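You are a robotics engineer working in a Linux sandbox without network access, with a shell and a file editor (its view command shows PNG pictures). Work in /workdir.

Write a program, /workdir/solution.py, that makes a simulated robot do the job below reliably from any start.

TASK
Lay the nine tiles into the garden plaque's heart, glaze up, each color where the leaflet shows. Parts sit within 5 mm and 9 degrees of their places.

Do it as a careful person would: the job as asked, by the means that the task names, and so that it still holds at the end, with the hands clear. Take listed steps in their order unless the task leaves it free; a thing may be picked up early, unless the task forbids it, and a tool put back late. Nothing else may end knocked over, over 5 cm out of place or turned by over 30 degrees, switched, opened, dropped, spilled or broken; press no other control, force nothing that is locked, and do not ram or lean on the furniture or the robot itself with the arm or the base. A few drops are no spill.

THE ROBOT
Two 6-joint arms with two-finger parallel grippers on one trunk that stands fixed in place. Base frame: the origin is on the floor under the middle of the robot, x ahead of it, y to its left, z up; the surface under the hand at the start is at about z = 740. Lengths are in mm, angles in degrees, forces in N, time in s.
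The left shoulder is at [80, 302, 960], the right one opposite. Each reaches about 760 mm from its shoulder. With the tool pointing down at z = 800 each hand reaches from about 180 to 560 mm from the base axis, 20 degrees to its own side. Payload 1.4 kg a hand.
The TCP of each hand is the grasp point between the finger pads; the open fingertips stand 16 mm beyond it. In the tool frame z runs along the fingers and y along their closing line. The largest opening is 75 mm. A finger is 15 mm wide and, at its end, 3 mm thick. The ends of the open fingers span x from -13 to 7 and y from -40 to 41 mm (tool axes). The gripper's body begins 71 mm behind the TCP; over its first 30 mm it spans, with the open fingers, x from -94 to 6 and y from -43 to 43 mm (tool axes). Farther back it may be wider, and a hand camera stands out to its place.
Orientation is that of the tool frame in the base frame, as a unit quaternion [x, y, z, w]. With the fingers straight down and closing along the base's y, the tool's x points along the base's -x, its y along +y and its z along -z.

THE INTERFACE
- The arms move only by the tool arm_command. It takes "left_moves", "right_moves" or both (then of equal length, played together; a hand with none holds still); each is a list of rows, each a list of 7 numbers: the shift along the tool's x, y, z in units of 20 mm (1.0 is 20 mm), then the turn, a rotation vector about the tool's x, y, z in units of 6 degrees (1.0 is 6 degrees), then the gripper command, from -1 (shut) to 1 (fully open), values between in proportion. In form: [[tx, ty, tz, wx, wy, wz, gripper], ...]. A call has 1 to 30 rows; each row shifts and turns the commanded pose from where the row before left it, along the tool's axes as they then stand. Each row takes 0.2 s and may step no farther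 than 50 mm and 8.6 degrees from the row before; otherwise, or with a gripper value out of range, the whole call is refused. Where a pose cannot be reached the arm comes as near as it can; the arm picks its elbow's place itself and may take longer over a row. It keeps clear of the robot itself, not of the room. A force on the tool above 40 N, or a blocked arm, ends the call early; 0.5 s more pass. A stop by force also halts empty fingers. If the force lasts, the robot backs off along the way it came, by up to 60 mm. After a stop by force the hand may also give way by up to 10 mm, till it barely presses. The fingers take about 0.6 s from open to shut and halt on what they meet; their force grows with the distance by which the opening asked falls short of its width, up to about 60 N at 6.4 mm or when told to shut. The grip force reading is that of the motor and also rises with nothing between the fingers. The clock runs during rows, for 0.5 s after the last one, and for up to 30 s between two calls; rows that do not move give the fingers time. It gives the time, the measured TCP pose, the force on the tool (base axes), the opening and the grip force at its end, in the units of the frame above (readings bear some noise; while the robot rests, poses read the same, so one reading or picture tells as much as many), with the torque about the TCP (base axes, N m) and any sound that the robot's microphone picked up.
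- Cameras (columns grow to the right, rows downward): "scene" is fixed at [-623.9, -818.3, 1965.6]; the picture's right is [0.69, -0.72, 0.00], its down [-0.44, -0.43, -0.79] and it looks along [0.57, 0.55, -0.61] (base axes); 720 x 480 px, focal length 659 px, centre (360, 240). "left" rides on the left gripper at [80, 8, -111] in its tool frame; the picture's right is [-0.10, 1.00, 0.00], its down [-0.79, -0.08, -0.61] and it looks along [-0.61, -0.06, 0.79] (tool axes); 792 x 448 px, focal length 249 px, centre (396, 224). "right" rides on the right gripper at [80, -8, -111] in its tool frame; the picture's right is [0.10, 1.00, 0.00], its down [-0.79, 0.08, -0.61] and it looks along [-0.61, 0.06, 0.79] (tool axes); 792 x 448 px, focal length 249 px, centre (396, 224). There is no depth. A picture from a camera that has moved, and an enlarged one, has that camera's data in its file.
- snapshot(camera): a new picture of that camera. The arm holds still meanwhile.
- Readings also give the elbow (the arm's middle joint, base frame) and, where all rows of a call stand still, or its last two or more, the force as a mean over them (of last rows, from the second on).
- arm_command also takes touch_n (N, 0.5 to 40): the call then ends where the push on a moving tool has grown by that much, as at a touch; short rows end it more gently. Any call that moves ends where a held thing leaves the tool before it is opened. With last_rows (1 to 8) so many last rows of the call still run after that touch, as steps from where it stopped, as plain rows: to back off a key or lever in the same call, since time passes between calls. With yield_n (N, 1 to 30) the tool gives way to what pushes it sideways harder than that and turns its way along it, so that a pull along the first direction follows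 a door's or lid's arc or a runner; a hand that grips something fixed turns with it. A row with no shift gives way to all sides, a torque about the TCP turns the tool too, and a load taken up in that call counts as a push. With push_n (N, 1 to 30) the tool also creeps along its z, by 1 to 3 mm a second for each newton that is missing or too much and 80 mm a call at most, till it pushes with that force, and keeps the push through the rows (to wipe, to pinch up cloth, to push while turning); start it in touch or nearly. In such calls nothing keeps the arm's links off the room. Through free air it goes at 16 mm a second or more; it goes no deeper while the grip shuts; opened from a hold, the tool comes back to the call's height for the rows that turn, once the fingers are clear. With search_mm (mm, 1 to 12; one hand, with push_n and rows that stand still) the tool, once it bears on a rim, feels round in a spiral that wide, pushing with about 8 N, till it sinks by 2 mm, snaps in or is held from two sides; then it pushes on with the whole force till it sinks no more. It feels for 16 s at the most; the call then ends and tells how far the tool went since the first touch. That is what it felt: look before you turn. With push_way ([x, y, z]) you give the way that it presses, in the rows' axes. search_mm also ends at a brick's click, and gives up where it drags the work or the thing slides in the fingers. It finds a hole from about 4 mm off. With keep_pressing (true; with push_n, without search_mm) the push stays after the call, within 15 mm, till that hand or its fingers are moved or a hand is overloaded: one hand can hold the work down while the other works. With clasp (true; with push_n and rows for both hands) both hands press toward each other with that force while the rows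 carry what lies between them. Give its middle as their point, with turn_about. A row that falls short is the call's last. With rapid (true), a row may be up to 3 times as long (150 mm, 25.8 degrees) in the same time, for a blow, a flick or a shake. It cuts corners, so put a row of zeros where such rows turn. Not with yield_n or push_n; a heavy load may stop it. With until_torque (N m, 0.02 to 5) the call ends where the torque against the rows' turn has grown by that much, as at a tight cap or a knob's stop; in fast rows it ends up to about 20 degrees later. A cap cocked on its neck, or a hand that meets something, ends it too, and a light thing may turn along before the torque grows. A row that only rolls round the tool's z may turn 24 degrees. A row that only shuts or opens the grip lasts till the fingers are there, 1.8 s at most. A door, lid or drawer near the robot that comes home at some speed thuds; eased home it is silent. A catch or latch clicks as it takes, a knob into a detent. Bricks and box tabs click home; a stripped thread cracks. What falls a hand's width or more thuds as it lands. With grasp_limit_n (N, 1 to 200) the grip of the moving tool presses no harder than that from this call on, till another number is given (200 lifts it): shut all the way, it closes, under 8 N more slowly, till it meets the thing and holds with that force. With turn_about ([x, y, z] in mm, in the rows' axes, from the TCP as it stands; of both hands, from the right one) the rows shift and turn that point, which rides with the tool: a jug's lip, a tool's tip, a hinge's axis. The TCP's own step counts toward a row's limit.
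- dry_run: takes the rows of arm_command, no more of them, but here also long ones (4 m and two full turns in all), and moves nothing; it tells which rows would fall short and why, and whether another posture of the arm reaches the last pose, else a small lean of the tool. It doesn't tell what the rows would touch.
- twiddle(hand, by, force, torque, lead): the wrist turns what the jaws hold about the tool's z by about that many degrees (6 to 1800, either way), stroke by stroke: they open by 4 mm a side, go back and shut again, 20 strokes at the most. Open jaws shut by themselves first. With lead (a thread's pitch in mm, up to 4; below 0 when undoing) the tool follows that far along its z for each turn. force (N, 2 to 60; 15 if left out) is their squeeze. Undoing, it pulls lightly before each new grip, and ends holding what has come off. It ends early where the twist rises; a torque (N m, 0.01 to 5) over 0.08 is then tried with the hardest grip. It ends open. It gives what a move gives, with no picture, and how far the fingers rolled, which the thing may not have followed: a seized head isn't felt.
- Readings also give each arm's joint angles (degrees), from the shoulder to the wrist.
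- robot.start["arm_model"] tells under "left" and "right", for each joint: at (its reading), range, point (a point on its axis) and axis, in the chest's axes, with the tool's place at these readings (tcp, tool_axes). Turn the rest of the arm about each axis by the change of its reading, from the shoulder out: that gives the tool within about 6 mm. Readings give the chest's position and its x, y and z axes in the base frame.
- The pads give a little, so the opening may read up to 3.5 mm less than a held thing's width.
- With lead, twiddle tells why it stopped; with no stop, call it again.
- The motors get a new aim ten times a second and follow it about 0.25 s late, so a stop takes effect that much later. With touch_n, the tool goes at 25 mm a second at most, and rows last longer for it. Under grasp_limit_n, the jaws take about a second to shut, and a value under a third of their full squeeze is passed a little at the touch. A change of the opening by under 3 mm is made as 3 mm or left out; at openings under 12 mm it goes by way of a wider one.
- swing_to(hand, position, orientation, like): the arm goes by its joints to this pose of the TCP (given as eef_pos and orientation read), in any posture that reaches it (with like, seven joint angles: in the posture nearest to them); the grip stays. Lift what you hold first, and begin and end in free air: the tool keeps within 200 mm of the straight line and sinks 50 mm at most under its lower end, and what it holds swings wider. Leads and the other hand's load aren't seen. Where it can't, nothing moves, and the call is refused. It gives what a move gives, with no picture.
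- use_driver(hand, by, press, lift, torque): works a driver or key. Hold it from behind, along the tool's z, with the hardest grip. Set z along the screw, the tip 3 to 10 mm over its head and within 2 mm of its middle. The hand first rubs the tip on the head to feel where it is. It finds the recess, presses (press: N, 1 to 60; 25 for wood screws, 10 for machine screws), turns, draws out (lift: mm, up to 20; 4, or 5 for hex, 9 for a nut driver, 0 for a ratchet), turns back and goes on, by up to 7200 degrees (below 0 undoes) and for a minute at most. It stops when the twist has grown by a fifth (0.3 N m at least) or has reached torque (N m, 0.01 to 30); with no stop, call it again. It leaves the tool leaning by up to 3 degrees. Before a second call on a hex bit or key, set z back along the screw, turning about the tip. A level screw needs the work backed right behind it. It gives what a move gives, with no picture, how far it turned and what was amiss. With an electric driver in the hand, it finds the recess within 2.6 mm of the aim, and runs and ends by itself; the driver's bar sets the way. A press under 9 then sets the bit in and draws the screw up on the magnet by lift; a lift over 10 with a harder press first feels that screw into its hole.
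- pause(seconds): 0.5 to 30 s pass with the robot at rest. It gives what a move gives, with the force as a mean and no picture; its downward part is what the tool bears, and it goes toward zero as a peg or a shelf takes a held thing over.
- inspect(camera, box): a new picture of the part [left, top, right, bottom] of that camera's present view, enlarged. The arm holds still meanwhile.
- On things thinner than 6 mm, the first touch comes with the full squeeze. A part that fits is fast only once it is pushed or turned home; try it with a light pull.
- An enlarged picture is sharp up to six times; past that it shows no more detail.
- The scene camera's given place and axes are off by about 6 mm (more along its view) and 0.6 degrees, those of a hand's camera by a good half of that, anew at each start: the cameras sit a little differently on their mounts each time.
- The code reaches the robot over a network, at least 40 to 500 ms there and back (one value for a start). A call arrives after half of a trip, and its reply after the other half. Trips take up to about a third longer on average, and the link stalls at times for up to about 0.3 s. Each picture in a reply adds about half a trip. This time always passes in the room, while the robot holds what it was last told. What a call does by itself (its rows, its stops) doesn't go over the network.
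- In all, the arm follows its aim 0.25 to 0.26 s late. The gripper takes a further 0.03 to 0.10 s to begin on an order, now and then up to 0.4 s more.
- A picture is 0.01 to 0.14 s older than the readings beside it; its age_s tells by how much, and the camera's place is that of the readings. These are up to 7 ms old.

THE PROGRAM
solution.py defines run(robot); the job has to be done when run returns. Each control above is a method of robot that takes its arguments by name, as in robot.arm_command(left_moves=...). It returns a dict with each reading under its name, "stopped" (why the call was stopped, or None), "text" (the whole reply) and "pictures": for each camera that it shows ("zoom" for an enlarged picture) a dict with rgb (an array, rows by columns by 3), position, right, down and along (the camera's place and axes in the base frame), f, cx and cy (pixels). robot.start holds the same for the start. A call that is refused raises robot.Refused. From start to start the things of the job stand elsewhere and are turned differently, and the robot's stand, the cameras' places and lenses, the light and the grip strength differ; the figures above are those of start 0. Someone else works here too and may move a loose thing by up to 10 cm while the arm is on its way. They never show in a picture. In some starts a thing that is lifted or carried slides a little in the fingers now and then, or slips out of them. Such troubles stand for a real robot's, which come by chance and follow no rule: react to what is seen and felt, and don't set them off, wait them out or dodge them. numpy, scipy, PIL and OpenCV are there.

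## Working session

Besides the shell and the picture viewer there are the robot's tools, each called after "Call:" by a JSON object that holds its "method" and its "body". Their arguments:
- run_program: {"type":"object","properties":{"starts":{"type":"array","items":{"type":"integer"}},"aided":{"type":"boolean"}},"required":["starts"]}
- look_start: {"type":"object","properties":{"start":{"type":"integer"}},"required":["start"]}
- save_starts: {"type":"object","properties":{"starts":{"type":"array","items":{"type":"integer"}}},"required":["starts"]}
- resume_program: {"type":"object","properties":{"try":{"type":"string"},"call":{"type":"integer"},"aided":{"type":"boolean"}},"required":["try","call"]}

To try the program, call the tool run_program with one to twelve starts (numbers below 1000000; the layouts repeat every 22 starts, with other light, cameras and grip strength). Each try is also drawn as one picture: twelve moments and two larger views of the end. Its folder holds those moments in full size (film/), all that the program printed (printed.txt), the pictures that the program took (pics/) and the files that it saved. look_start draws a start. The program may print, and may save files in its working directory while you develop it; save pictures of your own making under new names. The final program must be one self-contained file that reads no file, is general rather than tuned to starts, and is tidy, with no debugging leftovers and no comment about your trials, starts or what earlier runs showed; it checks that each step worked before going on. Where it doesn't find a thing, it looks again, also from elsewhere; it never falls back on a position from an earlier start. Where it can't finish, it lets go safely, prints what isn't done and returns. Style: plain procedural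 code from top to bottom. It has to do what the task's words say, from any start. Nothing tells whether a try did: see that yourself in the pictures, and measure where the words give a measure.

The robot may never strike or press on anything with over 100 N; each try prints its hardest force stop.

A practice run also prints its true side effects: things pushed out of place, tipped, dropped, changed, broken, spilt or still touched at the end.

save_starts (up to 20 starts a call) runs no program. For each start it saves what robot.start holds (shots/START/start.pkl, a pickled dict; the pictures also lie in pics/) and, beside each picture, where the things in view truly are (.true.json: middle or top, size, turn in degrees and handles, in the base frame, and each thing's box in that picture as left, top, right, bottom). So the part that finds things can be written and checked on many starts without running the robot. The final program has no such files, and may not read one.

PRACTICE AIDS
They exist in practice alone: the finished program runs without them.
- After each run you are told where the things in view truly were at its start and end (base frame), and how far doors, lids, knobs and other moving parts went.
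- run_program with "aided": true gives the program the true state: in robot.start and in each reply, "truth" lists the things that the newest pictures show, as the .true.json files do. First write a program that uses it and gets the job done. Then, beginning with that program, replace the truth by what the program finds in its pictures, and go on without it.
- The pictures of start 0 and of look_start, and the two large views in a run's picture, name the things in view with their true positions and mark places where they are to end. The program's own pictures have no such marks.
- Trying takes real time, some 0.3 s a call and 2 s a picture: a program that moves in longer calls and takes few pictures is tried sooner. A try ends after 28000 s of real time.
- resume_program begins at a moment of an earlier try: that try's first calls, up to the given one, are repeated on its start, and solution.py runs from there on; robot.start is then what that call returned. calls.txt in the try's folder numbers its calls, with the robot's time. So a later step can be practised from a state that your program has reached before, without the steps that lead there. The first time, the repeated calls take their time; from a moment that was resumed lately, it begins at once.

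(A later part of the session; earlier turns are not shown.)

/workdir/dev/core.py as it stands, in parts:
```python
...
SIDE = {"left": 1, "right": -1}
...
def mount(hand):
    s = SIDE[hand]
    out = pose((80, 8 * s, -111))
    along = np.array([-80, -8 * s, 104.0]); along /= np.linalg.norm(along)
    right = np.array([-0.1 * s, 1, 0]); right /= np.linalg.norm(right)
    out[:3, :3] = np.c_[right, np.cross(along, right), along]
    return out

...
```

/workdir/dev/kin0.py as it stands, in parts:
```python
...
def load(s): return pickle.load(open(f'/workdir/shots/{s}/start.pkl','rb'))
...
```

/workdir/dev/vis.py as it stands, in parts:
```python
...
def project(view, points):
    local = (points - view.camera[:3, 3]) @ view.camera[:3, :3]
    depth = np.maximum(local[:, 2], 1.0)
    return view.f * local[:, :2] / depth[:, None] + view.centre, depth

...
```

```bash
cd /workdir && cat dev/vis.py dev/mot0.py
```

```text
from core import *

def finger_hulls(width):
    hulls = []
    for s in (1, -1):
        def ring(z, back, thick):
            return [(x, s * (width / 2 + y), z) for x in (back, 8) for y in (-1, thick)]
        hulls.append(np.array(ring(17.5, -3, 3.5) + ring(-12, -24, 8)))
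        hulls.append(np.array(ring(-12, -24, 8) + ring(-66, -88, 34) + ring(-76, -94, 34)))
    hulls.append(np.array([(x, y, z) for x in (-96, 8) for y in (-54, 54) for z in (-62, -240)]))
    return hulls

def make_view(p, camera, tool=None, width=75):
    image = p["rgb"].astype(np.float32)
    view = Record(image=image, f=p["f"], centre=np.array([p["cx"], p["cy"]]) - 0.5, camera=camera, field=None)
    view.free = np.zeros(image.shape[:2], np.uint8)
    view.free[3:-3, 3:-3] = 1
    if tool is not None:
        for hull in finger_hulls(width):
            pixels = project(view, apply(tool, hull[hull[:, 2] > -130] if hull[:, 2].min() > -130 else np.c_[hull[:, :2], np.maximum(hull[:, 2], -125)]))[0]
            cv2.fillConvexPoly(view.free, cv2.convexHull(pixels.round().astype(np.int32)), 0)
    return view

def project(view, points):
    local = (points - view.camera[:3, 3]) @ view.camera[:3, :3]
    depth = np.maximum(local[:, 2], 1.0)
    return view.f * local[:, :2] / depth[:, None] + view.centre, depth

def look_up(image, pixels):
    x, y = pixels[..., 0].astype(np.float32), pixels[..., 1].astype(np.float32)
    return cv2.remap(image, x.reshape(len(x), -1), y.reshape(len(y), -1), cv2.INTER_LINEAR).reshape(x.shape + image.shape[2:])

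def inside(outline, points):
    a, b = outline[None], np.roll(outline, -1, 0)[None]
    x, y = points[:, :1], points[:, 1:2]
    crosses = (a[..., 1] > y) != (b[..., 1] > y)
    at = a[..., 0] + (y - a[..., 1]) * (b[..., 0] - a[..., 0]) / np.where(crosses, b[..., 1] - a[..., 1], 1)
    return (crosses & (x < at)).sum(1) % 2 == 1

def hidden(body, eye, points):
    back = inverse(body.pose)
    eye, points = apply(back, eye), apply(back, points)
    start = points @ body.planes[:, :3].T + body.planes[:, 3] - 0.3
    rate = (eye - points) @ body.planes[:, :3].T
    t = -start / np.where(np.abs(rate) < 1e-9, 1e-9, rate)
    covered = np.where(rate < 0, t, 0).max(1).clip(0) < np.where(rate >= 0, t, 1).min(1).clip(None, 1)
    if body.name == "plaque":
        low = points[:, 2] < RIM - 1
        rim = points[low] + (eye - points[low]) * ((RIM - points[low, 2]) / (eye[2] - points[low, 2]))[:, None]
        covered[low] = (np.hypot(*rim[:, :2].T) < RADIUS - 1) & ~inside(body.outline, rim)
    return covered

def visible_edges(view, body, others=()):
    eye = view.camera[:3, 3]
    rows = body.edges
    ray = apply(inverse(body.pose), eye) - rows[:, :3]
    ray /= np.linalg.norm(ray, axis=1)[:, None]
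    rows = rows[((ray * rows[:, 6:9]).sum(1) > 0.03).astype(int) + ((ray * rows[:, 9:12]).sum(1) > 0.03) >= rows[:, 12]]
    points = apply(body.pose, rows[:, :3])
    pixels, depth = project(view, points)
    keep = (depth > 20) & (look_up(view.free, pixels.clip(-9, 9999)) > 0)
    for other in others:
        if (other is not body or body.name == "plaque") and keep.any():
            keep[keep] = ~hidden(other, eye, points[keep])
    return rows[keep]

def edge_geometry(view, frame, rows):
    points = apply(frame, rows[:, :3])
    pixels, depth = project(view, points)
    along = project(view, points + 0.5 * rows[:, 3:6] @ frame[:3, :3].T)[0] - pixels
    along /= np.linalg.norm(along, axis=1)[:, None] + 1e-9
    normal = along[:, ::-1] * (1, -1)
    slope = np.c_[normal * view.f, -(normal * (pixels - view.centre)).sum(1)] / depth[:, None] @ view.camera[:3, :3].T
    return points, pixels, normal, slope

def find_edges(view, pixels, normal, window):
    offsets = np.arange(-np.ceil(window) - 5, np.ceil(window) + 6)
    line = pixels[:, None] + normal[:, None] * offsets[None, :, None]
    along = normal[:, None, ::-1] * (-1, 1)
    profile = sum(look_up(view.image, line + k * along) for k in (-2, -1, 0, 1, 2)) / 5
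    rise = (profile[:, 2:] - profile[:, :-2]) / 2
    strength = np.linalg.norm(rise, axis=2)
    strength = strength[:, 3:-3] - 0.8 * np.minimum(strength[:, :-6], strength[:, 6:])
    left, middle, right = strength[:, :-2], strength[:, 1:-1], strength[:, 2:]
    offsets = offsets[5:-5]
    merit = ((middle >= left) & (middle > right) & (middle > 1.5)) * middle / (middle + 6) * np.exp(-2 * (offsets / window) ** 2)
    row, best = np.arange(len(pixels)), merit.argmax(1)
    a, b, c = left[row, best], middle[row, best], right[row, best]
    return offsets[best] + np.clip(0.5 * (a - c) / np.minimum(a - 2 * b + c, -1e-6), -0.5, 0.5), (merit[row, best] > 0) * b / (np.abs(b) + 3)

def fit(view, bodies, others, spreads, camera_spread, windows):
    """Gauss-Newton on edges; spreads are the priors' standard deviations (mm, degrees)."""
    before = [view.camera] + [body.pose for body in bodies]
    prior = 1 / np.concatenate([camera_spread, *spreads]) ** 2
    for window in windows:
        matches = []
        for body in bodies:
            rows = visible_edges(view, body, others)
            if len(rows):
                _, pixels, normal, _ = edge_geometry(view, body.pose, rows)
                offset, weight = find_edges(view, pixels, normal, window)
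                matches.append((rows, pixels + offset[:, None] * normal, weight))
            else:
                matches.append(None)
        for _ in range(3):
            now = [view.camera] + [body.pose for body in bodies]
            stiffness = np.diag(prior)
            pull = prior * np.concatenate([between(a, b) for a, b in zip(now, before)])
            for i, (body, match) in enumerate(zip(bodies, matches)):
                if match is None:
                    continue
                points, pixels, normal, slope = edge_geometry(view, body.pose, match[0])
                miss = ((match[1] - pixels) * normal).sum(1)
                scale = max(0.6, window / 4)
                weight = match[2] / (1 + (miss / scale) ** 2) ** 2 / (4 * scale ** 2)
                lever = [np.c_[slope, np.radians(np.cross(points - frame[:3, 3], slope))] for frame in (view.camera, body.pose)]
                jacobian, columns = np.c_[-lever[0], lever[1]], np.r_[0:6, 6 * i + 6:6 * i + 12]
                stiffness[np.ix_(columns, columns)] += (jacobian.T * weight) @ jacobian
                pull[columns] += jacobian.T @ (weight * miss)
            step = np.linalg.solve(stiffness, pull).reshape(-1, 6)
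            view.camera = nudged(view.camera, step[0])
            for body, change in zip(bodies, step[1:]):
                body.pose = nudged(body.pose, change)
    return np.sqrt(np.diag(np.linalg.inv(stiffness))).reshape(-1, 6)

def support(view, body, others):
    rows = visible_edges(view, body, others)
    if len(rows) == 0:
        return 0.0, 0
    _, pixels, normal, slope = edge_geometry(view, body.pose, rows)
    offset, weight = find_edges(view, pixels, normal, 3)
    return float(np.mean((np.abs(offset) < np.maximum(1.2, 0.4 * np.linalg.norm(slope, axis=1))) & (weight > 0.3))), len(rows)

def draw(view, bodies, name=None, scale=2):
    im = cv2.resize(view.image.astype(np.uint8), None, fx=scale, fy=scale, interpolation=cv2.INTER_CUBIC)
    for body in bodies:
        rows = visible_edges(view, body, bodies)
        if not len(rows): continue
        _, pixels, normal, _ = edge_geometry(view, body.pose, rows)
        offset, weight = find_edges(view, pixels, normal, 3)
        for u, o, w in zip(pixels, offset, weight):
            cv2.circle(im, tuple(((u + .5) * scale).astype(int)), 1, (0, 255, 0) if abs(o) < 1.2 and w > .3 else (255, 0, 0), -1)
    if name: cv2.imwrite('/workdir/tmp/' + name + '.png', im[..., ::-1])
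    return im

import pickle,time
np.set_printoptions(precision=2,suppress=True,linewidth=190)
S=Record(log=[],aim={},q={},grip={})
def init(robot):
    S.robot=robot;S.r=robot.start
    for h in SIDE:
        S.q[h]=np.delete(robot.start['arm_model'][h]['at'],2);S.aim[h]=forward(h,S.q[h]);S.grip[h]=1.
def readq(h): return np.delete(S.r[h+'_joint angles'],2)
def readT(h):
    T=np.eye(4);T[:3,:3]=Rotation.from_quat(S.r[h+'_orientation']).as_matrix();T[:3,3]=S.r[h+'_eef_pos'];return T
def send(h,path,**kw):
    rows=[]
    for q in path:
        to=forward(h,q);st=inverse(S.aim[h])@to;S.aim[h]=to;S.q[h]=np.array(q)
        rows.append([float(v) for v in (*st[:3,3]/20,*Rotation.from_matrix(st[:3,:3]).as_rotvec(degrees=True)/6,S.grip[h])])
    for i in range(0,len(rows),30):
        S.r=S.robot.arm_command(**{h+'_moves':rows[i:i+30]},**kw)
        if S.r['stopped']:
            print('STOP',S.r['stopped']);S.aim[h]=readT(h);S.q[h]=readq(h);break
def ramp(h,a,b,speed=1):
    for n in range(1,200):
        path=[a+(b-a)*t for t in np.linspace(0,1,n+1)]
        F=[forward(h,q) for q in path]
        d=np.array([between(x,y) for x,y in zip(F,F[1:])])
        if np.linalg.norm(d[:,:3],axis=1).max()<45*speed and np.linalg.norm(d[:,3:],axis=1).max()<8*speed: return path[1:]
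def tool(p,yaw,lean):
    return pose(p,(0,0,yaw))@pose(turn=(0,180-lean,0))
def go(h,T,speed=1):
    q=joints_for(h,T);send(h,ramp(h,S.q[h],q,speed));return q
def pic(cam,box=None,tag=''):
    r=S.robot.snapshot(camera=cam) if box is None else S.robot.inspect(camera=cam,box=box)
    p=list(r['pictures'].values())[0]
    S.log.append(dict(tag=tag,cam=cam,pic=p,read={k:v for k,v in S.r.items() if k not in('pictures','text')},truth=r.get('truth'),aim=dict(S.q)))
    return p
def done():
    pickle.dump(S.log,open('log.pkl','wb'))
```

View /workdir/start0/pics/000_scene.png

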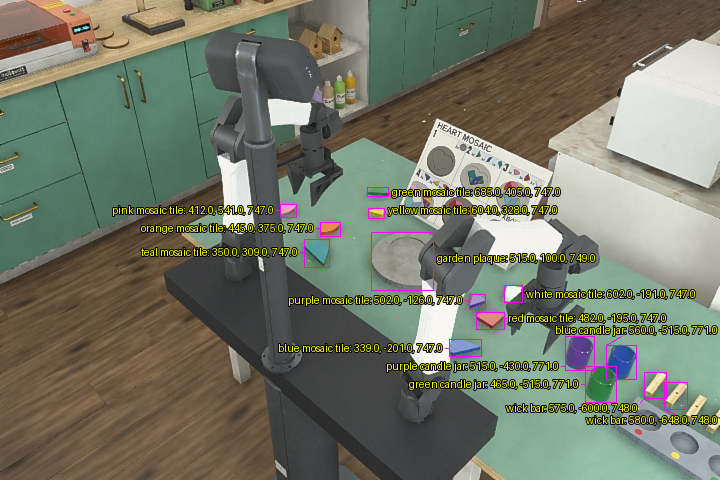

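View /workdir/start0/pics/000_left.png

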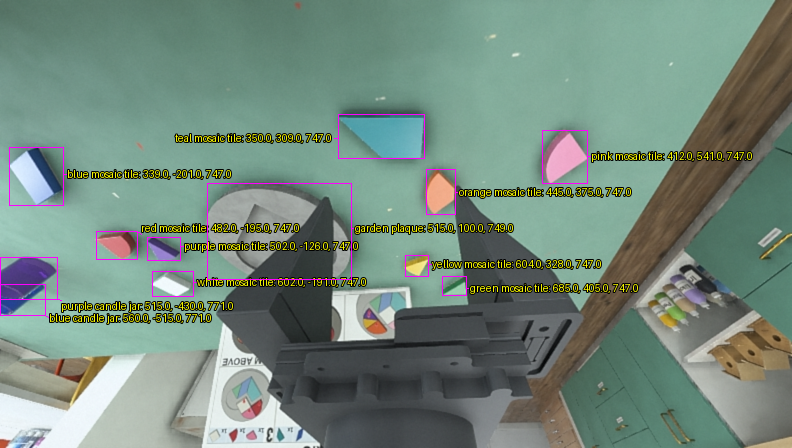

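```bash
cd /workdir && cat dev/cal3.py && cat solution.py | tail -40 && python3 -c "
import json,glob
for s in range(22):
    f=glob.glob(f'shots/{s}/**/*scene.true.json',recursive=True)[0]
    d=json.load(open(f))
    if s==0: print(str(d)[:600])
"
ls shots/0 shots/0/pics runs/006_start1 | head -60
```

```text
from vis import *
import pickle
from scipy.optimize import least_squares
np.set_printoptions(precision=2,suppress=True,linewidth=190)
D=pickle.load(open('/workdir/tmp/cal2.pkl','rb'))
def frames(hand,q):
    s=SIDE[hand]
    chain = [((60, 300 * s, 960), (0, 0, -s * q[0])), ((20, 0, 0), (0, q[1] - 90, 0)), ((UPPER, 0, 0), (0, q[2], 0)),
             ((245, 0, 60), (0, q[3], 0)), ((74, 0, 0), (0, 0, s * (q[4] - 90))), ((166.3, 0, 0), (-s * q[5], 0, 0))]
    F=[];f=np.eye(4)
    for a,b in chain: f=f@pose(a,b);F.append(f)
    return F
def grav(h,q):
    F=frames(h,q);s=SIDE[h]
    ms=[(1,1.4,(132,0,0)),(2,1.0,(120,0,50)),(3,.45,(50,0,20)),(4,.4,(20,0,0)),(5,.7,(-95,0,0))]
    ax=[(0,0,-s),(0,1,0),(0,1,0),(0,1,0),(0,0,s),(-s,0,0)]
    t=np.zeros(6)
    for j in range(5):
        for k,m,c in ms:
            if k>=j: t[j]+=np.cross(apply(F[k],np.array(c,float))-F[j][:3,3],[0,0,-9.81*m])@(F[j][:3,:3]@ax[j])/1000
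    return t
for s in (1,8,14):
  for h in SIDE:
    d=[(joints_for(h,v[1]@inverse(mount(h))),v[2]) for k,v in D.items() if k[0]==s and v[0]==h and v[3]>.85 and v[4]>200]
    G=[grav(h,q) for q,c in d]
    for mode in range(4):
        def res(x):
            r=[]
            for (q,c),g in zip(d,G):
                dq=x[:6].copy()
                if mode>=2: dq+=g*x[12:18]
                if mode>=3: dq+=np.tanh(g/.05)*x[18:24]
                cam=forward(h,q+dq)@(pose(x[6:9],x[9:12]) if mode>=1 else np.eye(4))@mount(h)
                T=cam@inverse(mount(h));Tt=c@inverse(mount(h))
                r.append(between(T,Tt)*[1,1,1,4,4,4])
            return np.array(r)
        sd=np.r_[[3]*6,[3]*3,[.5]*3,[.3]*6,[.5]*6]
        x=least_squares(lambda x:np.r_[res(x).ravel(),.5*x/sd],np.zeros(24)).x
        print(s,h,mode,res(x).std(0)/[1,1,1,4,4,4],x[:6],x[6:12] if mode else '',x[13:17] if mode>1 else '',x[19:23] if mode>2 else '')
        rows.append([float(v) for v in (*st[:3,3]/20,*Rotation.from_matrix(st[:3,:3]).as_rotvec(degrees=True)/6,S.grip[h])])
    for i in range(0,len(rows),30):
        S.r=S.robot.arm_command(**{h+'_moves':rows[i:i+30]},**kw)
        if S.r['stopped']:
            print('STOP',S.r['stopped']);S.aim[h]=readT(h);S.q[h]=readq(h);break
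def ramp(h,a,b,speed=1):
    for n in range(1,200):
        path=[a+(b-a)*t for t in np.linspace(0,1,n+1)]
        F=[forward(h,q) for q in path]
        d=np.array([between(x,y) for x,y in zip(F,F[1:])])
        if np.linalg.norm(d[:,:3],axis=1).max()<45*speed and np.linalg.norm(d[:,3:],axis=1).max()<8*speed: return path[1:]
def tool(p,yaw,lean):
    return pose(p,(0,0,yaw))@pose(turn=(0,180-lean,0))
def go(h,T,speed=1):
    q=joints_for(h,T);send(h,ramp(h,S.q[h],q,speed));return q
def pic(cam,box=None,tag=''):
    r=S.robot.snapshot(camera=cam) if box is None else S.robot.inspect(camera=cam,box=box)
    p=list(r['pictures'].values())[0]
    S.log.append(dict(tag=tag,cam=cam,pic=p,read={k:v for k,v in S.r.items() if k not in('pictures','text')},truth=r.get('truth'),aim=dict(S.q)))
    return p
def done():
    pickle.dump(S.log,open('log.pkl','wb'))
def run(robot):
    init(robot);h='right'
    rng=np.random.default_rng(0)
    q0=go(h,tool((500,-30,810),35,22));print(q0)
    B=np.array([.45,1.15,1.1,.65,.55,.5])
    profiles={'none':[0,0],'1.0':[1,-1,1,-1,1,-1,.9,-.8,.6,0],'1.4':[1.4,-1.4,1.4,-1.3,1.2,-1.1,1,-.9,.7,0],'2':[2,-2,1.8,-1.6,1.4,-1.3,1.2,-1.1,1,-.8,0],
       '3':[3,-2.6,2.3,-2,1.8,-1.6,1.45,-1.3,1.2,-1.1,1,-.9,.7,0],'slow':[1.4,1.4,-1.3,-1.3,1.2,1.2,-1.1,-1.1,1,1,-.9,-.9,0]}
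    for name,pr in profiles.items():
        E=[];X=[]
        for k in range(7):
            q=q0+rng.normal(size=6)*.4
            send(h,[q+B*a for a in pr])
            E.append(readq(h)-q);X.append(between(forward(h,q),readT(h)))
            print(name,E[-1],X[-1],between(forward(h,readq(h)),readT(h))[:3])
        print('==',name,np.mean(E,0),np.std(E,0),np.mean(X,0),np.std(X,0))
    q=q0.copy();q[5]=110;send(h,ramp(h,S.q[h],q))
    q[5]=130;send(h,ramp(h,S.q[h],q));print(S.r['text'])
    q[5]=90;send(h,ramp(h,S.q[h],q));print(S.r['text'])
{'time_s': 0.0, 'things': [{'name': 'teal mosaic tile', 'centre': [350.0, 309.0, 747.0], 'size': [52.0, 105.0, 15.0], 'yaw': -9.0, 'tilt': 0, 'foot_top_z': [740.0, 755.0], 'box': [304, 239, 329, 267]}, {'name': 'orange mosaic tile', 'centre': [445.0, 375.0, 747.0], 'size': [52.0, 52.0, 15.0], 'yaw': -142.0, 'tilt': 0, 'foot_top_z': [740.0, 755.0], 'box': [320, 222, 340, 236]}, {'name': 'green mosaic tile', 'centre': [685.0, 405.0, 747.0], 'size': [51.0, 51.0, 15.0], 'yaw': 87.0, 'tilt': 0, 'foot_top_z': [740.0, 755.0], 'box': [367, 187, 388, 196]}, {'name': 'yellow mosaic tile', 'centre': [604
runs/006_start1:
calls.txt
film
film.png
log.pkl
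pics
printed.txt
solution.py

shots/0:
pics
start.pkl

shots/0/pics:
000_left.json
000_left.png
000_left.true.json
000_right.json
000_right.png
000_right.true.json
000_scene.json
000_scene.png
000_scene.true.json
```

```bash
cd /workdir/dev && cat > t2.py <<'E'
from vis import *
import pickle
L=pickle.load(open('/workdir/runs/006_start8/log.pkl','rb'))
for i,e in enumerate(L):
    p=e['pic'];print(i,e['tag'],e['cam'],p['rgb'].shape,round(p['f'],1),round(p['cx'],1),round(p['cy'],1),e['read'][e['cam']+'_gripper_width'] if e['cam']!='scene' else '',end=' | ')
print(L[0]['pic'].keys())
ims=[e['pic']['rgb'] for e in L if e['tag'] in('fing','shut','half','side')][:4]
cv2.imwrite('/workdir/tmp/f1.png',np.vstack([np.hstack(ims[:2]),np.hstack(ims[2:4])])[...,::-1])
E
python3 t2.py
```

```text
0 fing left (448, 792, 3) 995.6 384.0 296.0 75.0 | 1 fing right (448, 792, 3) 995.6 384.0 296.0 75.0 | 2 side right (448, 792, 3) 248.9 396.0 224.0 75.0 | 3 side right (448, 792, 3) 995.6 372.0 188.0 75.0 | 4 side right (448, 792, 3) 1486.8 354.2 227.0 75.0 | 5 shut left (448, 792, 3) 1486.8 396.0 382.3 0.0 | 6 side right (448, 792, 3) 1486.8 354.2 227.0 75.0 | 7 half left (448, 792, 3) 1486.8 396.0 382.3 26.0 | 8 side right (448, 792, 3) 248.9 396.0 224.0 75.0 | 9  scene (480, 720, 3) 1648.5 350.0 320.0  | 10 cal left (448, 792, 3) 248.9 396.0 224.0 75.0 | 11 cal left (448, 792, 3) 248.9 396.0 224.0 75.0 | 12 cal left (448, 792, 3) 248.9 396.0 224.0 75.0 | 13 cal left (448, 792, 3) 248.9 396.0 224.0 75.0 | 14 cal left (448, 792, 3) 248.9 396.0 224.0 75.0 | 15 cal left (448, 792, 3) 248.9 396.0 224.0 75.0 | 16 cal left (448, 792, 3) 248.9 396.0 224.0 75.0 | 17 cal left (448, 792, 3) 248.9 396.0 224.0 75.0 | 18 cal left (448, 792, 3) 248.9 396.0 224.0 75.0 | 19 cal left (448, 792, 3) 248.9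 396.0 224.0 75.0 | 20 cal left (448, 792, 3) 248.9 396.0 224.0 75.0 | 21 cal left (448, 792, 3) 248.9 396.0 224.0 75.0 | 22 cal left (448, 792, 3) 248.9 396.0 224.0 75.0 | 23 cal left (448, 792, 3) 248.9 396.0 224.0 75.0 | 24 survey left (448, 792, 3) 248.9 396.0 224.0 75.0 | 25 wide teal left (448, 792, 3) 248.9 396.0 224.0 75.0 | 26 tile teal left (448, 792, 3) 743.4 -174.5 573.4 75.0 | 27 wide orange left (448, 792, 3) 248.9 396.0 224.0 75.0 | 28 tile orange left (448, 792, 3) 746.7 558.0 -134.5 75.0 | 29 wide green left (448, 792, 3) 248.9 396.0 224.0 75.0 | 30 tile green left (448, 792, 3) 746.7 486.0 306.5 75.0 | 31 wide yellow left (448, 792, 3) 248.9 396.0 224.0 75.0 | 32 tile yellow left (448, 792, 3) 743.4 760.4 110.5 75.0 | 33 wide pink left (448, 792, 3) 248.9 396.0 224.0 75.0 | 34 tile pink left (448, 792, 3) 746.7 255.0 135.5 75.0 | 35 cal right (448, 792, 3) 248.9 396.0 224.0 75.0 | 36 cal right (448, 792, 3) 248.9 396.0 224.0 75.0 | 37 cal right (448, 792, 3) 248.9 396.0 224.0 75.0 | 38 cal right (448, 792, 3) 248.9 396.0 224.0 75.0 | 39 cal right (448, 792, 3) 248.9 396.0 224.0 75.0 | 40 cal right (448, 792, 3) 248.9 396.0 224.0 75.0 | 41 cal right (448, 792, 3) 248.9 396.0 224.0 75.0 | 42 cal right (448, 792, 3) 248.9 396.0 224.0 75.0 | 43 cal right (448, 792, 3) 248.9 396.0 224.0 75.0 | 44 cal right (448, 792, 3) 248.9 396.0 224.0 75.0 | 45 cal right (448, 792, 3) 248.9 396.0 224.0 75.0 | 46 cal right (448, 792, 3) 248.9 396.0 224.0 75.0 | 47 cal right (448, 792, 3) 248.9 396.0 224.0 75.0 | 48 cal right (448, 792, 3) 248.9 396.0 224.0 75.0 | 49 survey right (448, 792, 3) 248.9 396.0 224.0 75.0 | 50 wide blue right (448, 792, 3) 248.9 396.0 224.0 75.0 | 51 tile blue right (448, 792, 3) 743.4 70.5 203.1 75.0 | 52 wide red right (448, 792, 3) 248.9 396.0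 224.0 75.0 | 53 tile red right (448, 792, 3) 746.7 279.0 174.5 75.0 | 54 wide purple right (448, 792, 3) 248.9 396.0 224.0 75.0 | 55 tile purple right (448, 792, 3) 746.7 6.0 162.5 75.0 | 56 wide white right (448, 792, 3) 248.9 396.0 224.0 75.0 | 57 tile white right (448, 792, 3) 743.4 -108.7 322.6 75.0 | dict_keys(['position', 'right', 'down', 'along', 'f', 'cx', 'cy', 'age_s', 'rgb'])
```

View /workdir/tmp/f1.png

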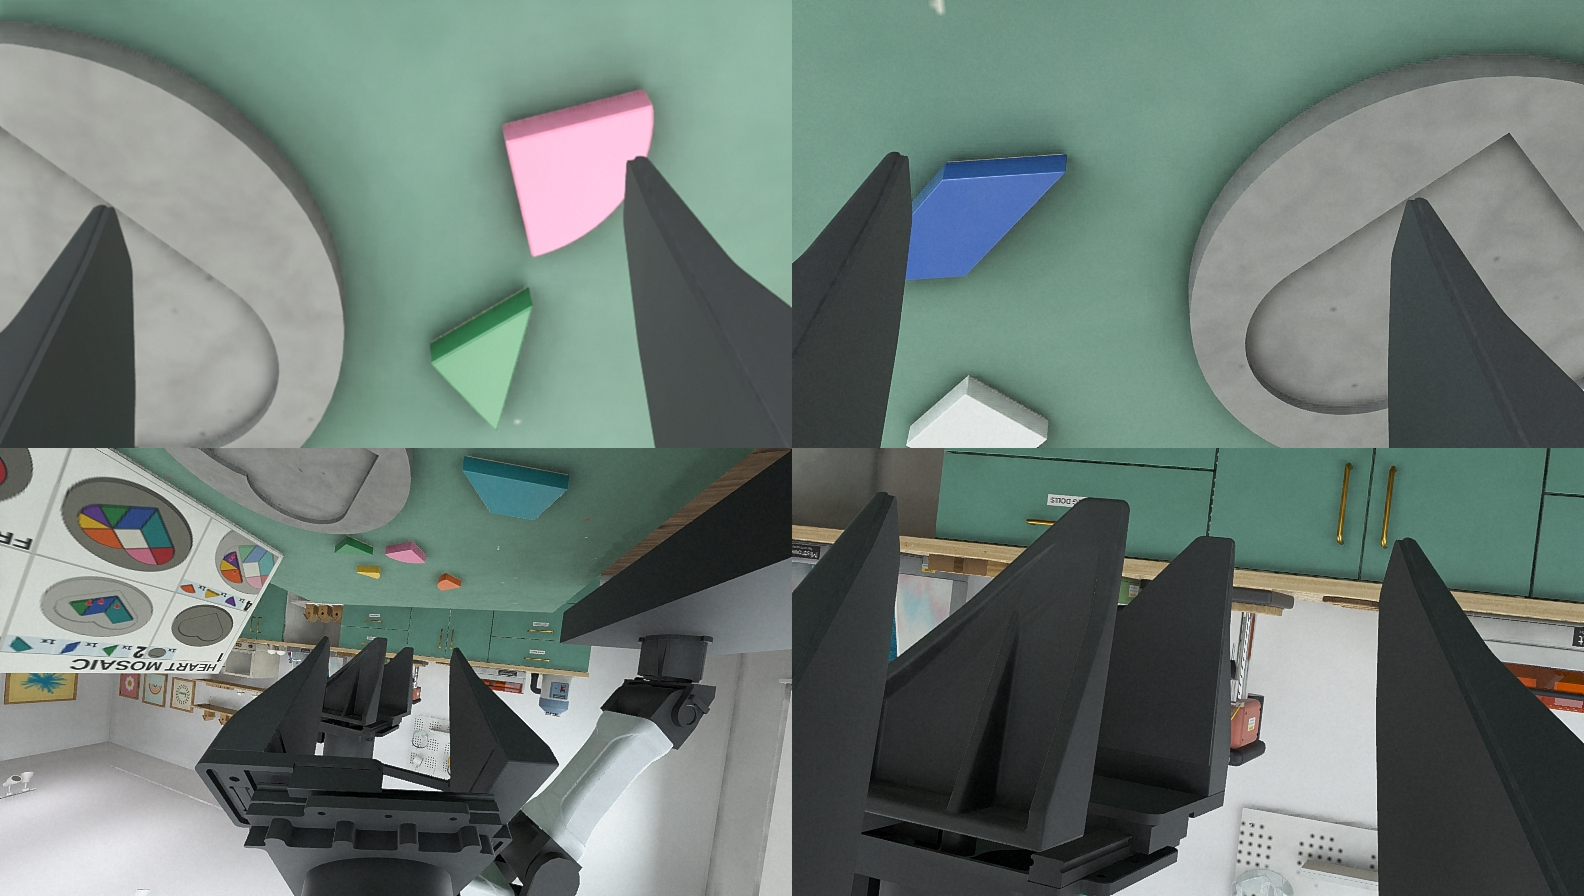

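```bash
cd /workdir/dev && cat > t3.py <<'E'
from vis import *
import pickle
np.set_printoptions(precision=2,suppress=True,linewidth=190)
def tips(p,h):
    im=p['rgb'].max(2).astype(np.float32)
    up=4 if p['f']<400 else 1
    im=cv2.resize(im,None,fx=up,fy=up,interpolation=cv2.INTER_CUBIC)
    v=Record(f=p['f']*up,centre=np.array([p['cx'],p['cy']])*up-.5,camera=mount(h))
    out=[]
    for s in(1,-1):
        u=project(v,np.array([[6.,38.7*s,16]]))[0][0].round().astype(int)
        r=int(v.f*12/150)
        x0,y0=max(0,u[0]-r),max(0,u[1]-r)
        roi=cv2.GaussianBlur(im[y0:u[1]+2*r,x0:u[0]+r],(0,0),1)
        lo,hi=np.percentile(roi,5),np.percentile(roi[:r//2],50)
        m=(roi<(lo+hi)/2).astype(np.uint8)
        n,lab=cv2.connectedComponents(m)
        k=np.bincount(lab[-1][lab[-1]>0]).argmax()
        ys,xs=np.nonzero(lab==k);t=ys<ys.min()+v.f*1/150
        out.append((np.array([xs[t].mean()+x0,ys.min()-.5+y0])-v.centre)/v.f)
    rays=np.c_[out,[1,1]]@mount(h)[:3,:3].T
    # depth so that the separation is 77.4 along y
    A=np.c_[rays[0],-rays[1]];d=np.linalg.lstsq(A,[0,77.4,0],rcond=None)[0]
    P=rays*d[:,None]+mount(h)[:3,3]
    return P.mean(0),P[0]-P[1]
R={'left':[],'right':[]}
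for s in range(22):
    st=pickle.load(open(f'/workdir/shots/{s}/start.pkl','rb'))
    for h in SIDE:
        a,b=tips(st['pictures'][h],h);R[h].append(np.r_[a,b])
    print(s,R['left'][-1],R['right'][-1],round(st['pictures']['left']['f']),st['left_gripper_width'])
for h in SIDE: print(h,np.median(R[h],0),np.std(R[h],0))
for s in(1,8,14):
    L=pickle.load(open(f'/workdir/runs/006_start{s}/log.pkl','rb'))
    print(s,[tips(e['pic'],e['cam']) for e in L[:2]])
E
python3 t3.py
```

```text
0 [ 13.39 -10.24  17.02   5.09  76.98   2.59] [ 2.33 -0.34 20.1   0.37 77.4   0.22] 249 75.0
1 [-2.14 -7.19 34.82  7.72 76.38  4.24] [ 7.5  -1.29  9.23 -0.57 77.39 -0.34] 249 74.9
2 [ 6.43 -2.02 11.28 -0.54 77.39 -0.33] [ 5.67 -4.33 11.47  0.04 77.4   0.03] 249 74.9
3 [ 6.31 -1.48 16.01 -0.1  77.4  -0.06] [ 8.56  1.37  9.27  0.19 77.4   0.11] 249 75.0
4 [20.45  3.25 -4.71  3.27 77.22  1.82] [ 5.55  0.63 12.48 -0.   77.4  -0.  ] 249 75.0
5 [13.14 -1.27 12.57 -0.   77.4  -0.  ] [10.23 -3.36  3.63  0.16 77.4   0.1 ] 249 74.9
6 [ 9.21  3.96 14.94 -0.28 77.4  -0.16] [10.82  1.41  1.84  2.1  77.32  1.29] 249 75.0
7 [18.3  -0.95 -0.71 -4.42 77.07 -2.5 ] [ 6.22 -2.27 16.22 -1.03 77.38 -0.6 ] 249 75.0
8 [ 6.51 -1.58 11.34 -0.06 77.4  -0.03] [ 4.33 -2.77 16.48  0.14 77.4   0.08] 249 75.0
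9 [ 6.46  2.98  9.72 -0.22 77.4  -0.14] [11.11  0.87 17.76  3.32 77.22  1.79] 249 74.9
10 [ 7.53 -2.81 12.89 -0.08 77.4  -0.04] [19.89 -6.53  3.53 -5.16 76.96 -2.7 ] 249 75.0
11 [ 5.51 -0.28 14.58  0.16 77.4   0.1 ] [ 6.75  1.19 14.8   0.76 77.39  0.44] 249 75.0
12 [14.49 -5.31  2.47 -7.02 76.53 -4.16] [ 8.59  4.02 15.7  -0.05 77.4  -0.03] 249 75.0
13 [ 8.16  0.52 17.69  0.34 77.4   0.19] [ 7.61 -3.05 14.03  0.58 77.39  0.34] 249 75.0
14 [ 8.89 -3.54  8.42 -0.09 77.4  -0.06] [ 8.43 -5.46 16.49 -0.15 77.4  -0.09] 249 75.1
15 [ 8.77 -0.3   9.41  0.15 77.4   0.09] [ 5.25  1.31 15.62 -0.07 77.4  -0.04] 249 75.0
16 [14.41 -4.68  2.45 -4.16 77.1  -2.44] [ 9.07 -0.77 12.74  0.17 77.4   0.1 ] 249 75.1
17 [ 5.49  0.74 12.93 -0.49 77.4  -0.29] [ 3.18 -2.88 14.95 -0.14 77.4  -0.09] 249 75.0
18 [11.14  3.98  6.97  0.55 77.39  0.32] [ 9.37  1.53 10.54  0.33 77.4   0.19] 249 75.1
19 [ 5.13  3.27 15.19  0.43 77.4   0.25] [ 18.27  -4.01   1.9  -10.08  75.66  -5.45] 249 75.0
20 [ 4.49  0.67 15.29 -0.28 77.4  -0.17] [13.37 -0.66 14.25 -9.37 75.93 -4.9 ] 249 75.1
21 [ 0.63 -0.33 15.07  0.53 77.39  0.33] [ 5.34  0.52 14.21 -0.04 77.4  -0.02] 249 75.0
left [ 7.85 -0.64 12.73 -0.07 77.4  -0.04] [5.22 3.56 7.72 2.89 0.28 1.62]
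right [ 8.02 -0.72 14.12  0.02 77.4   0.01] [4.24 2.62 5.13 3.15 0.46 1.69]
1 [(array([-2.4 , -7.08, 34.95]), array([ 6.55, 76.67,  3.62])), (array([ 7.61, -1.31,  9.31]), array([-0.32, 77.4 , -0.19]))]
8 [(array([ 6.35, -1.69, 11.89]), array([ 0.2 , 77.4 ,  0.12])), (array([-4.08,  2.46, 31.59]), array([-0.94, 77.38, -0.56]))]
14 [(array([ 9.04, -3.57,  9.1 ]), array([ 0.03, 77.4 ,  0.02])), (array([ 8.52, -5.43, 16.79]), array([-0.03, 77.4 , -0.02]))]
```

```bash
cd /workdir/dev && cat > t4.py <<'E'
from vis import *
import pickle
np.set_printoptions(precision=2,suppress=True,linewidth=190)
src=open('t3.py').read().split("R={")[0].replace('77.4','78.6');exec(src)
for s,i in((1,1),(8,0),(14,0),(14,1)):
    e=pickle.load(open(f'/workdir/runs/006_start{s}/log.pkl','rb'))[i];p=e['pic'];h=e['cam']
    tip,_=tips(p,h)
    cam=mount(h);cam[:3,3]+=np.array([6,0,15.5])-tip
    im=cv2.GaussianBlur(p['rgb'].max(2).astype(np.float32),(0,0),.8)
    v=Record(f=p['f'],centre=np.array([p['cx'],p['cy']])-.5,camera=cam)
    for sg in(1,-1):
        u=project(v,np.array([[6.,39.3*sg,15.5]]))[0][0]
        x=int(u[0]);IN=[];OUT=[]
        for y in range(int(u[1])+3,440):
            row=im[y];dark=row<105
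            if not dark[x]:break
            a=x
            while a>3 and dark[a]:a-=1
            b=x
            while b<788 and dark[b]:b+=1
            x=(a+b)//2
            def sub(k):
                g=np.abs(np.gradient(row));k=k-2+g[k-2:k+3].argmax();return k+.5*(g[k-1]-g[k+1])/(g[k-1]-2*g[k]+g[k+1]-1e-9)
            if a<5 or b>786:break
            a,b=sub(a),sub(b)
            if sg<0:a,b=b,a
            ra=cam[:3,:3]@np.r_[(np.array([a,y])-v.centre)/v.f,1];rb=cam[:3,:3]@np.r_[(np.array([b,y])-v.centre)/v.f,1]
            IN.append(cam[:3,3]+ra*(sg*37.5-cam[1,3])/ra[1]);OUT.append(cam[:3,3]+rb*(6.5-cam[0,3])/rb[0])
        IN=np.array(IN);OUT=np.array(OUT)
        xs=np.array([0,-2,-4,-8,-12,-16,-20,-25,-30]);o=np.argsort(IN[:,0])
        zs=np.array([14,12,10,5,0,-5,-10,-15,-20,-25]);o2=np.argsort(OUT[:,2])
        print(s,h,sg,'in z',np.interp(xs,IN[o,0],IN[o,2]),'out y',np.interp(zs,OUT[o2,2],abs(OUT[o2,1]))-37.5)
E
python3 t4.py
```

```text
1 right 1 in z [15.09 14.99 14.89 11.59  7.33  3.37  3.37  3.37  3.37] out y [ 2.58  2.96  3.36  4.17  4.98  5.8   6.62  8.03 10.04 10.08]
1 right -1 in z [16.02 16.05 15.97 12.87 11.71 11.71 11.71 11.71 11.71] out y [2.65 2.99 3.36 4.25 5.16 6.06 6.96 7.09 7.09 7.09]
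8 left 1 in z [16.32 17.13 16.63 13.46  8.64  6.79  6.79  6.79  6.79] out y [ 2.63  3.    3.38  4.31  5.26  6.18  7.14  8.87 11.02 11.04]
8 left -1 in z [14.48 14.51 14.38 10.72  7.28  7.28  7.28  7.28  7.28] out y [2.78 3.14 3.48 4.34 5.2  6.06 6.92 7.7  7.7  7.7 ]
14 left 1 in z [15.81 15.92 15.83 12.65  8.05  5.97  5.97  5.97  5.97] out y [ 2.7   3.04  3.34  4.3   5.21  6.12  7.05  8.62 10.75 11.26]
14 left -1 in z [14.84 14.86 14.7  11.64 11.64 11.64 11.64 11.64 11.64] out y [2.8  3.15 3.49 4.36 5.25 6.12 6.26 6.26 6.26 6.26]
14 right 1 in z [14.8  14.79 14.67 11.17  6.99  3.09 -1.91 -1.91 -1.91] out y [ 2.62  3.08  3.42  4.25  5.09  5.96  6.8   8.23 10.28 12.33]
14 right -1 in z [15.7  15.72 15.71 15.06 15.06 15.06 15.06 15.06 15.06] out y [2.53 2.84 3.19 4.06 4.94 5.64 5.72 5.72 5.72 5.72]
```

```bash
cd /workdir/dev && cat col0.py | head -40; python3 - <<'E'
import json,numpy as np
for s in range(22):
    T={}
    for c in('scene','left','right'):
        for t in json.load(open(f'/workdir/shots/{s}/pics/000_{c}.true.json'))['things']: T[t['name']]=t
    tiles={k.split()[0]:np.array(v['centre'][:2]) for k,v in T.items() if 'tile' in k}
    oth={k:v for k,v in T.items() if 'tile' not in k and 'plaque' not in k}
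    P=[v for k,v in T.items() if 'plaque' in k]
    dm=min((np.linalg.norm(a-b),i,j) for i,a in tiles.items() for j,b in tiles.items() if i<j)
    do=min([(np.linalg.norm(a-v['centre'][:2]),i,j,v['centre']) for i,a in tiles.items() for j,v in oth.items()] or [0])
    dp=min((np.linalg.norm(a-P[0]['centre'][:2]),i) for i,a in tiles.items()) if P else None
    print(s,len(tiles),P[0]['centre'][:2] if P else '', '%.0f %s %s'%dm,'| %.0f %s %s %s'%do if do else '', '| %.0f %s'%dp if dp else '')
    if s==0: print({k:(v['centre'],v['size']) for k,v in oth.items()})
E
```

```text
import json,pickle,numpy as np,cv2
names='red pink orange yellow white purple blue teal green'.split()
rows={n:[] for n in names}
for s in range(22):
    d=pickle.load(open(f'/workdir/shots/{s}/start.pkl','rb'))
    for c in ['scene','left','right']:
        im=d['pictures'][c]['rgb']
        for t in json.load(open(f'/workdir/shots/{s}/pics/000_{c}.true.json'))['things']:
            n=t['name'].split()[0]
            if 'mosaic' in t['name'] and 'box' in t:
                b=t['box'];cx,cy=(b[0]+b[2])/2,(b[1]+b[3])/2;r=max(b[2]-b[0],b[3]-b[1])*.7
                M=np.array([[26/r,0,26-cx*26/r],[0,26/r,26-cy*26/r]])
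                rows[n].append(cv2.warpAffine(im,M,(52,52)))
out=[]
for n in names:
    a=rows[n][:64];a+=[a[0]*0]*(64-len(a))
    out+= [np.hstack(a[:32]),np.hstack(a[32:])]
cv2.imwrite('/workdir/tmp/cols.png',np.vstack(out)[...,::-1])
0 9 [515.0, 100.0] 72 purple red | 237 red purple candle jar [515.0, -430.0, 771.0] | 226 purple
{'green candle jar': ([465.0, -515.0, 771.0], [56.0, 56.0, 62.0]), 'purple candle jar': ([515.0, -430.0, 771.0], [56.0, 56.0, 62.0]), 'blue candle jar': ([560.0, -515.0, 771.0], [56.0, 56.0, 62.0]), 'wick bar': ([580.0, -648.0, 748.0], [76.0, 16.0, 16.0])}
1 9 [515.0, 0.0] 82 green yellow  | 175 green
2 9 [515.0, -100.0] 112 pink teal  | 177 teal
3 9  107 orange pink | 207 red purple candle jar [565.0, -580.0, 771.0] 
4 9 [565.0, -50.0] 83 green pink | 182 purple purple candle jar [565.0, -580.0, 771.0] | 197 teal
5 9  76 green yellow | 170 red purple candle jar [515.0, -480.0, 771.0] 
6 9 [515.0, 100.0] 90 blue white  | 183 blue
7 9 [515.0, -100.0] 97 pink yellow  | 181 green
8 9 [515.0, 50.0] 93 green pink  | 193 green
9 9 [515.0, -100.0] 98 green yellow  | 230 blue
10 9 [515.0, -100.0] 87 orange pink | 105 white purple candle jar [515.0, -630.0, 771.0] | 170 yellow
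11 9  119 blue red | 201 red purple candle jar [515.0, -430.0, 771.0] 
12 9 [515.0, 0.0] 99 purple white | 190 red purple candle jar [515.0, -530.0, 771.0] | 217 white
13 9 [515.0, -100.0] 110 purple red  | 191 teal
14 9 [515.0, 0.0] 102 pink yellow | 164 purple purple candle jar [515.0, -530.0, 771.0] | 201 green
15 9 [515.0, 0.0] 95 purple white  | 236 green
16 9 [515.0, -100.0] 104 purple white  | 174 teal
17 9 [515.0, -50.0] 98 orange yellow  | 186 purple
18 9 [515.0, -100.0] 144 purple white  | 175 purple
19 9 [515.0, -100.0] 95 orange teal  | 191 red
20 9 [515.0, -100.0] 98 blue white  | 187 teal
21 9  88 green yellow | 131 white purple candle jar [515.0, -530.0, 771.0] 
```

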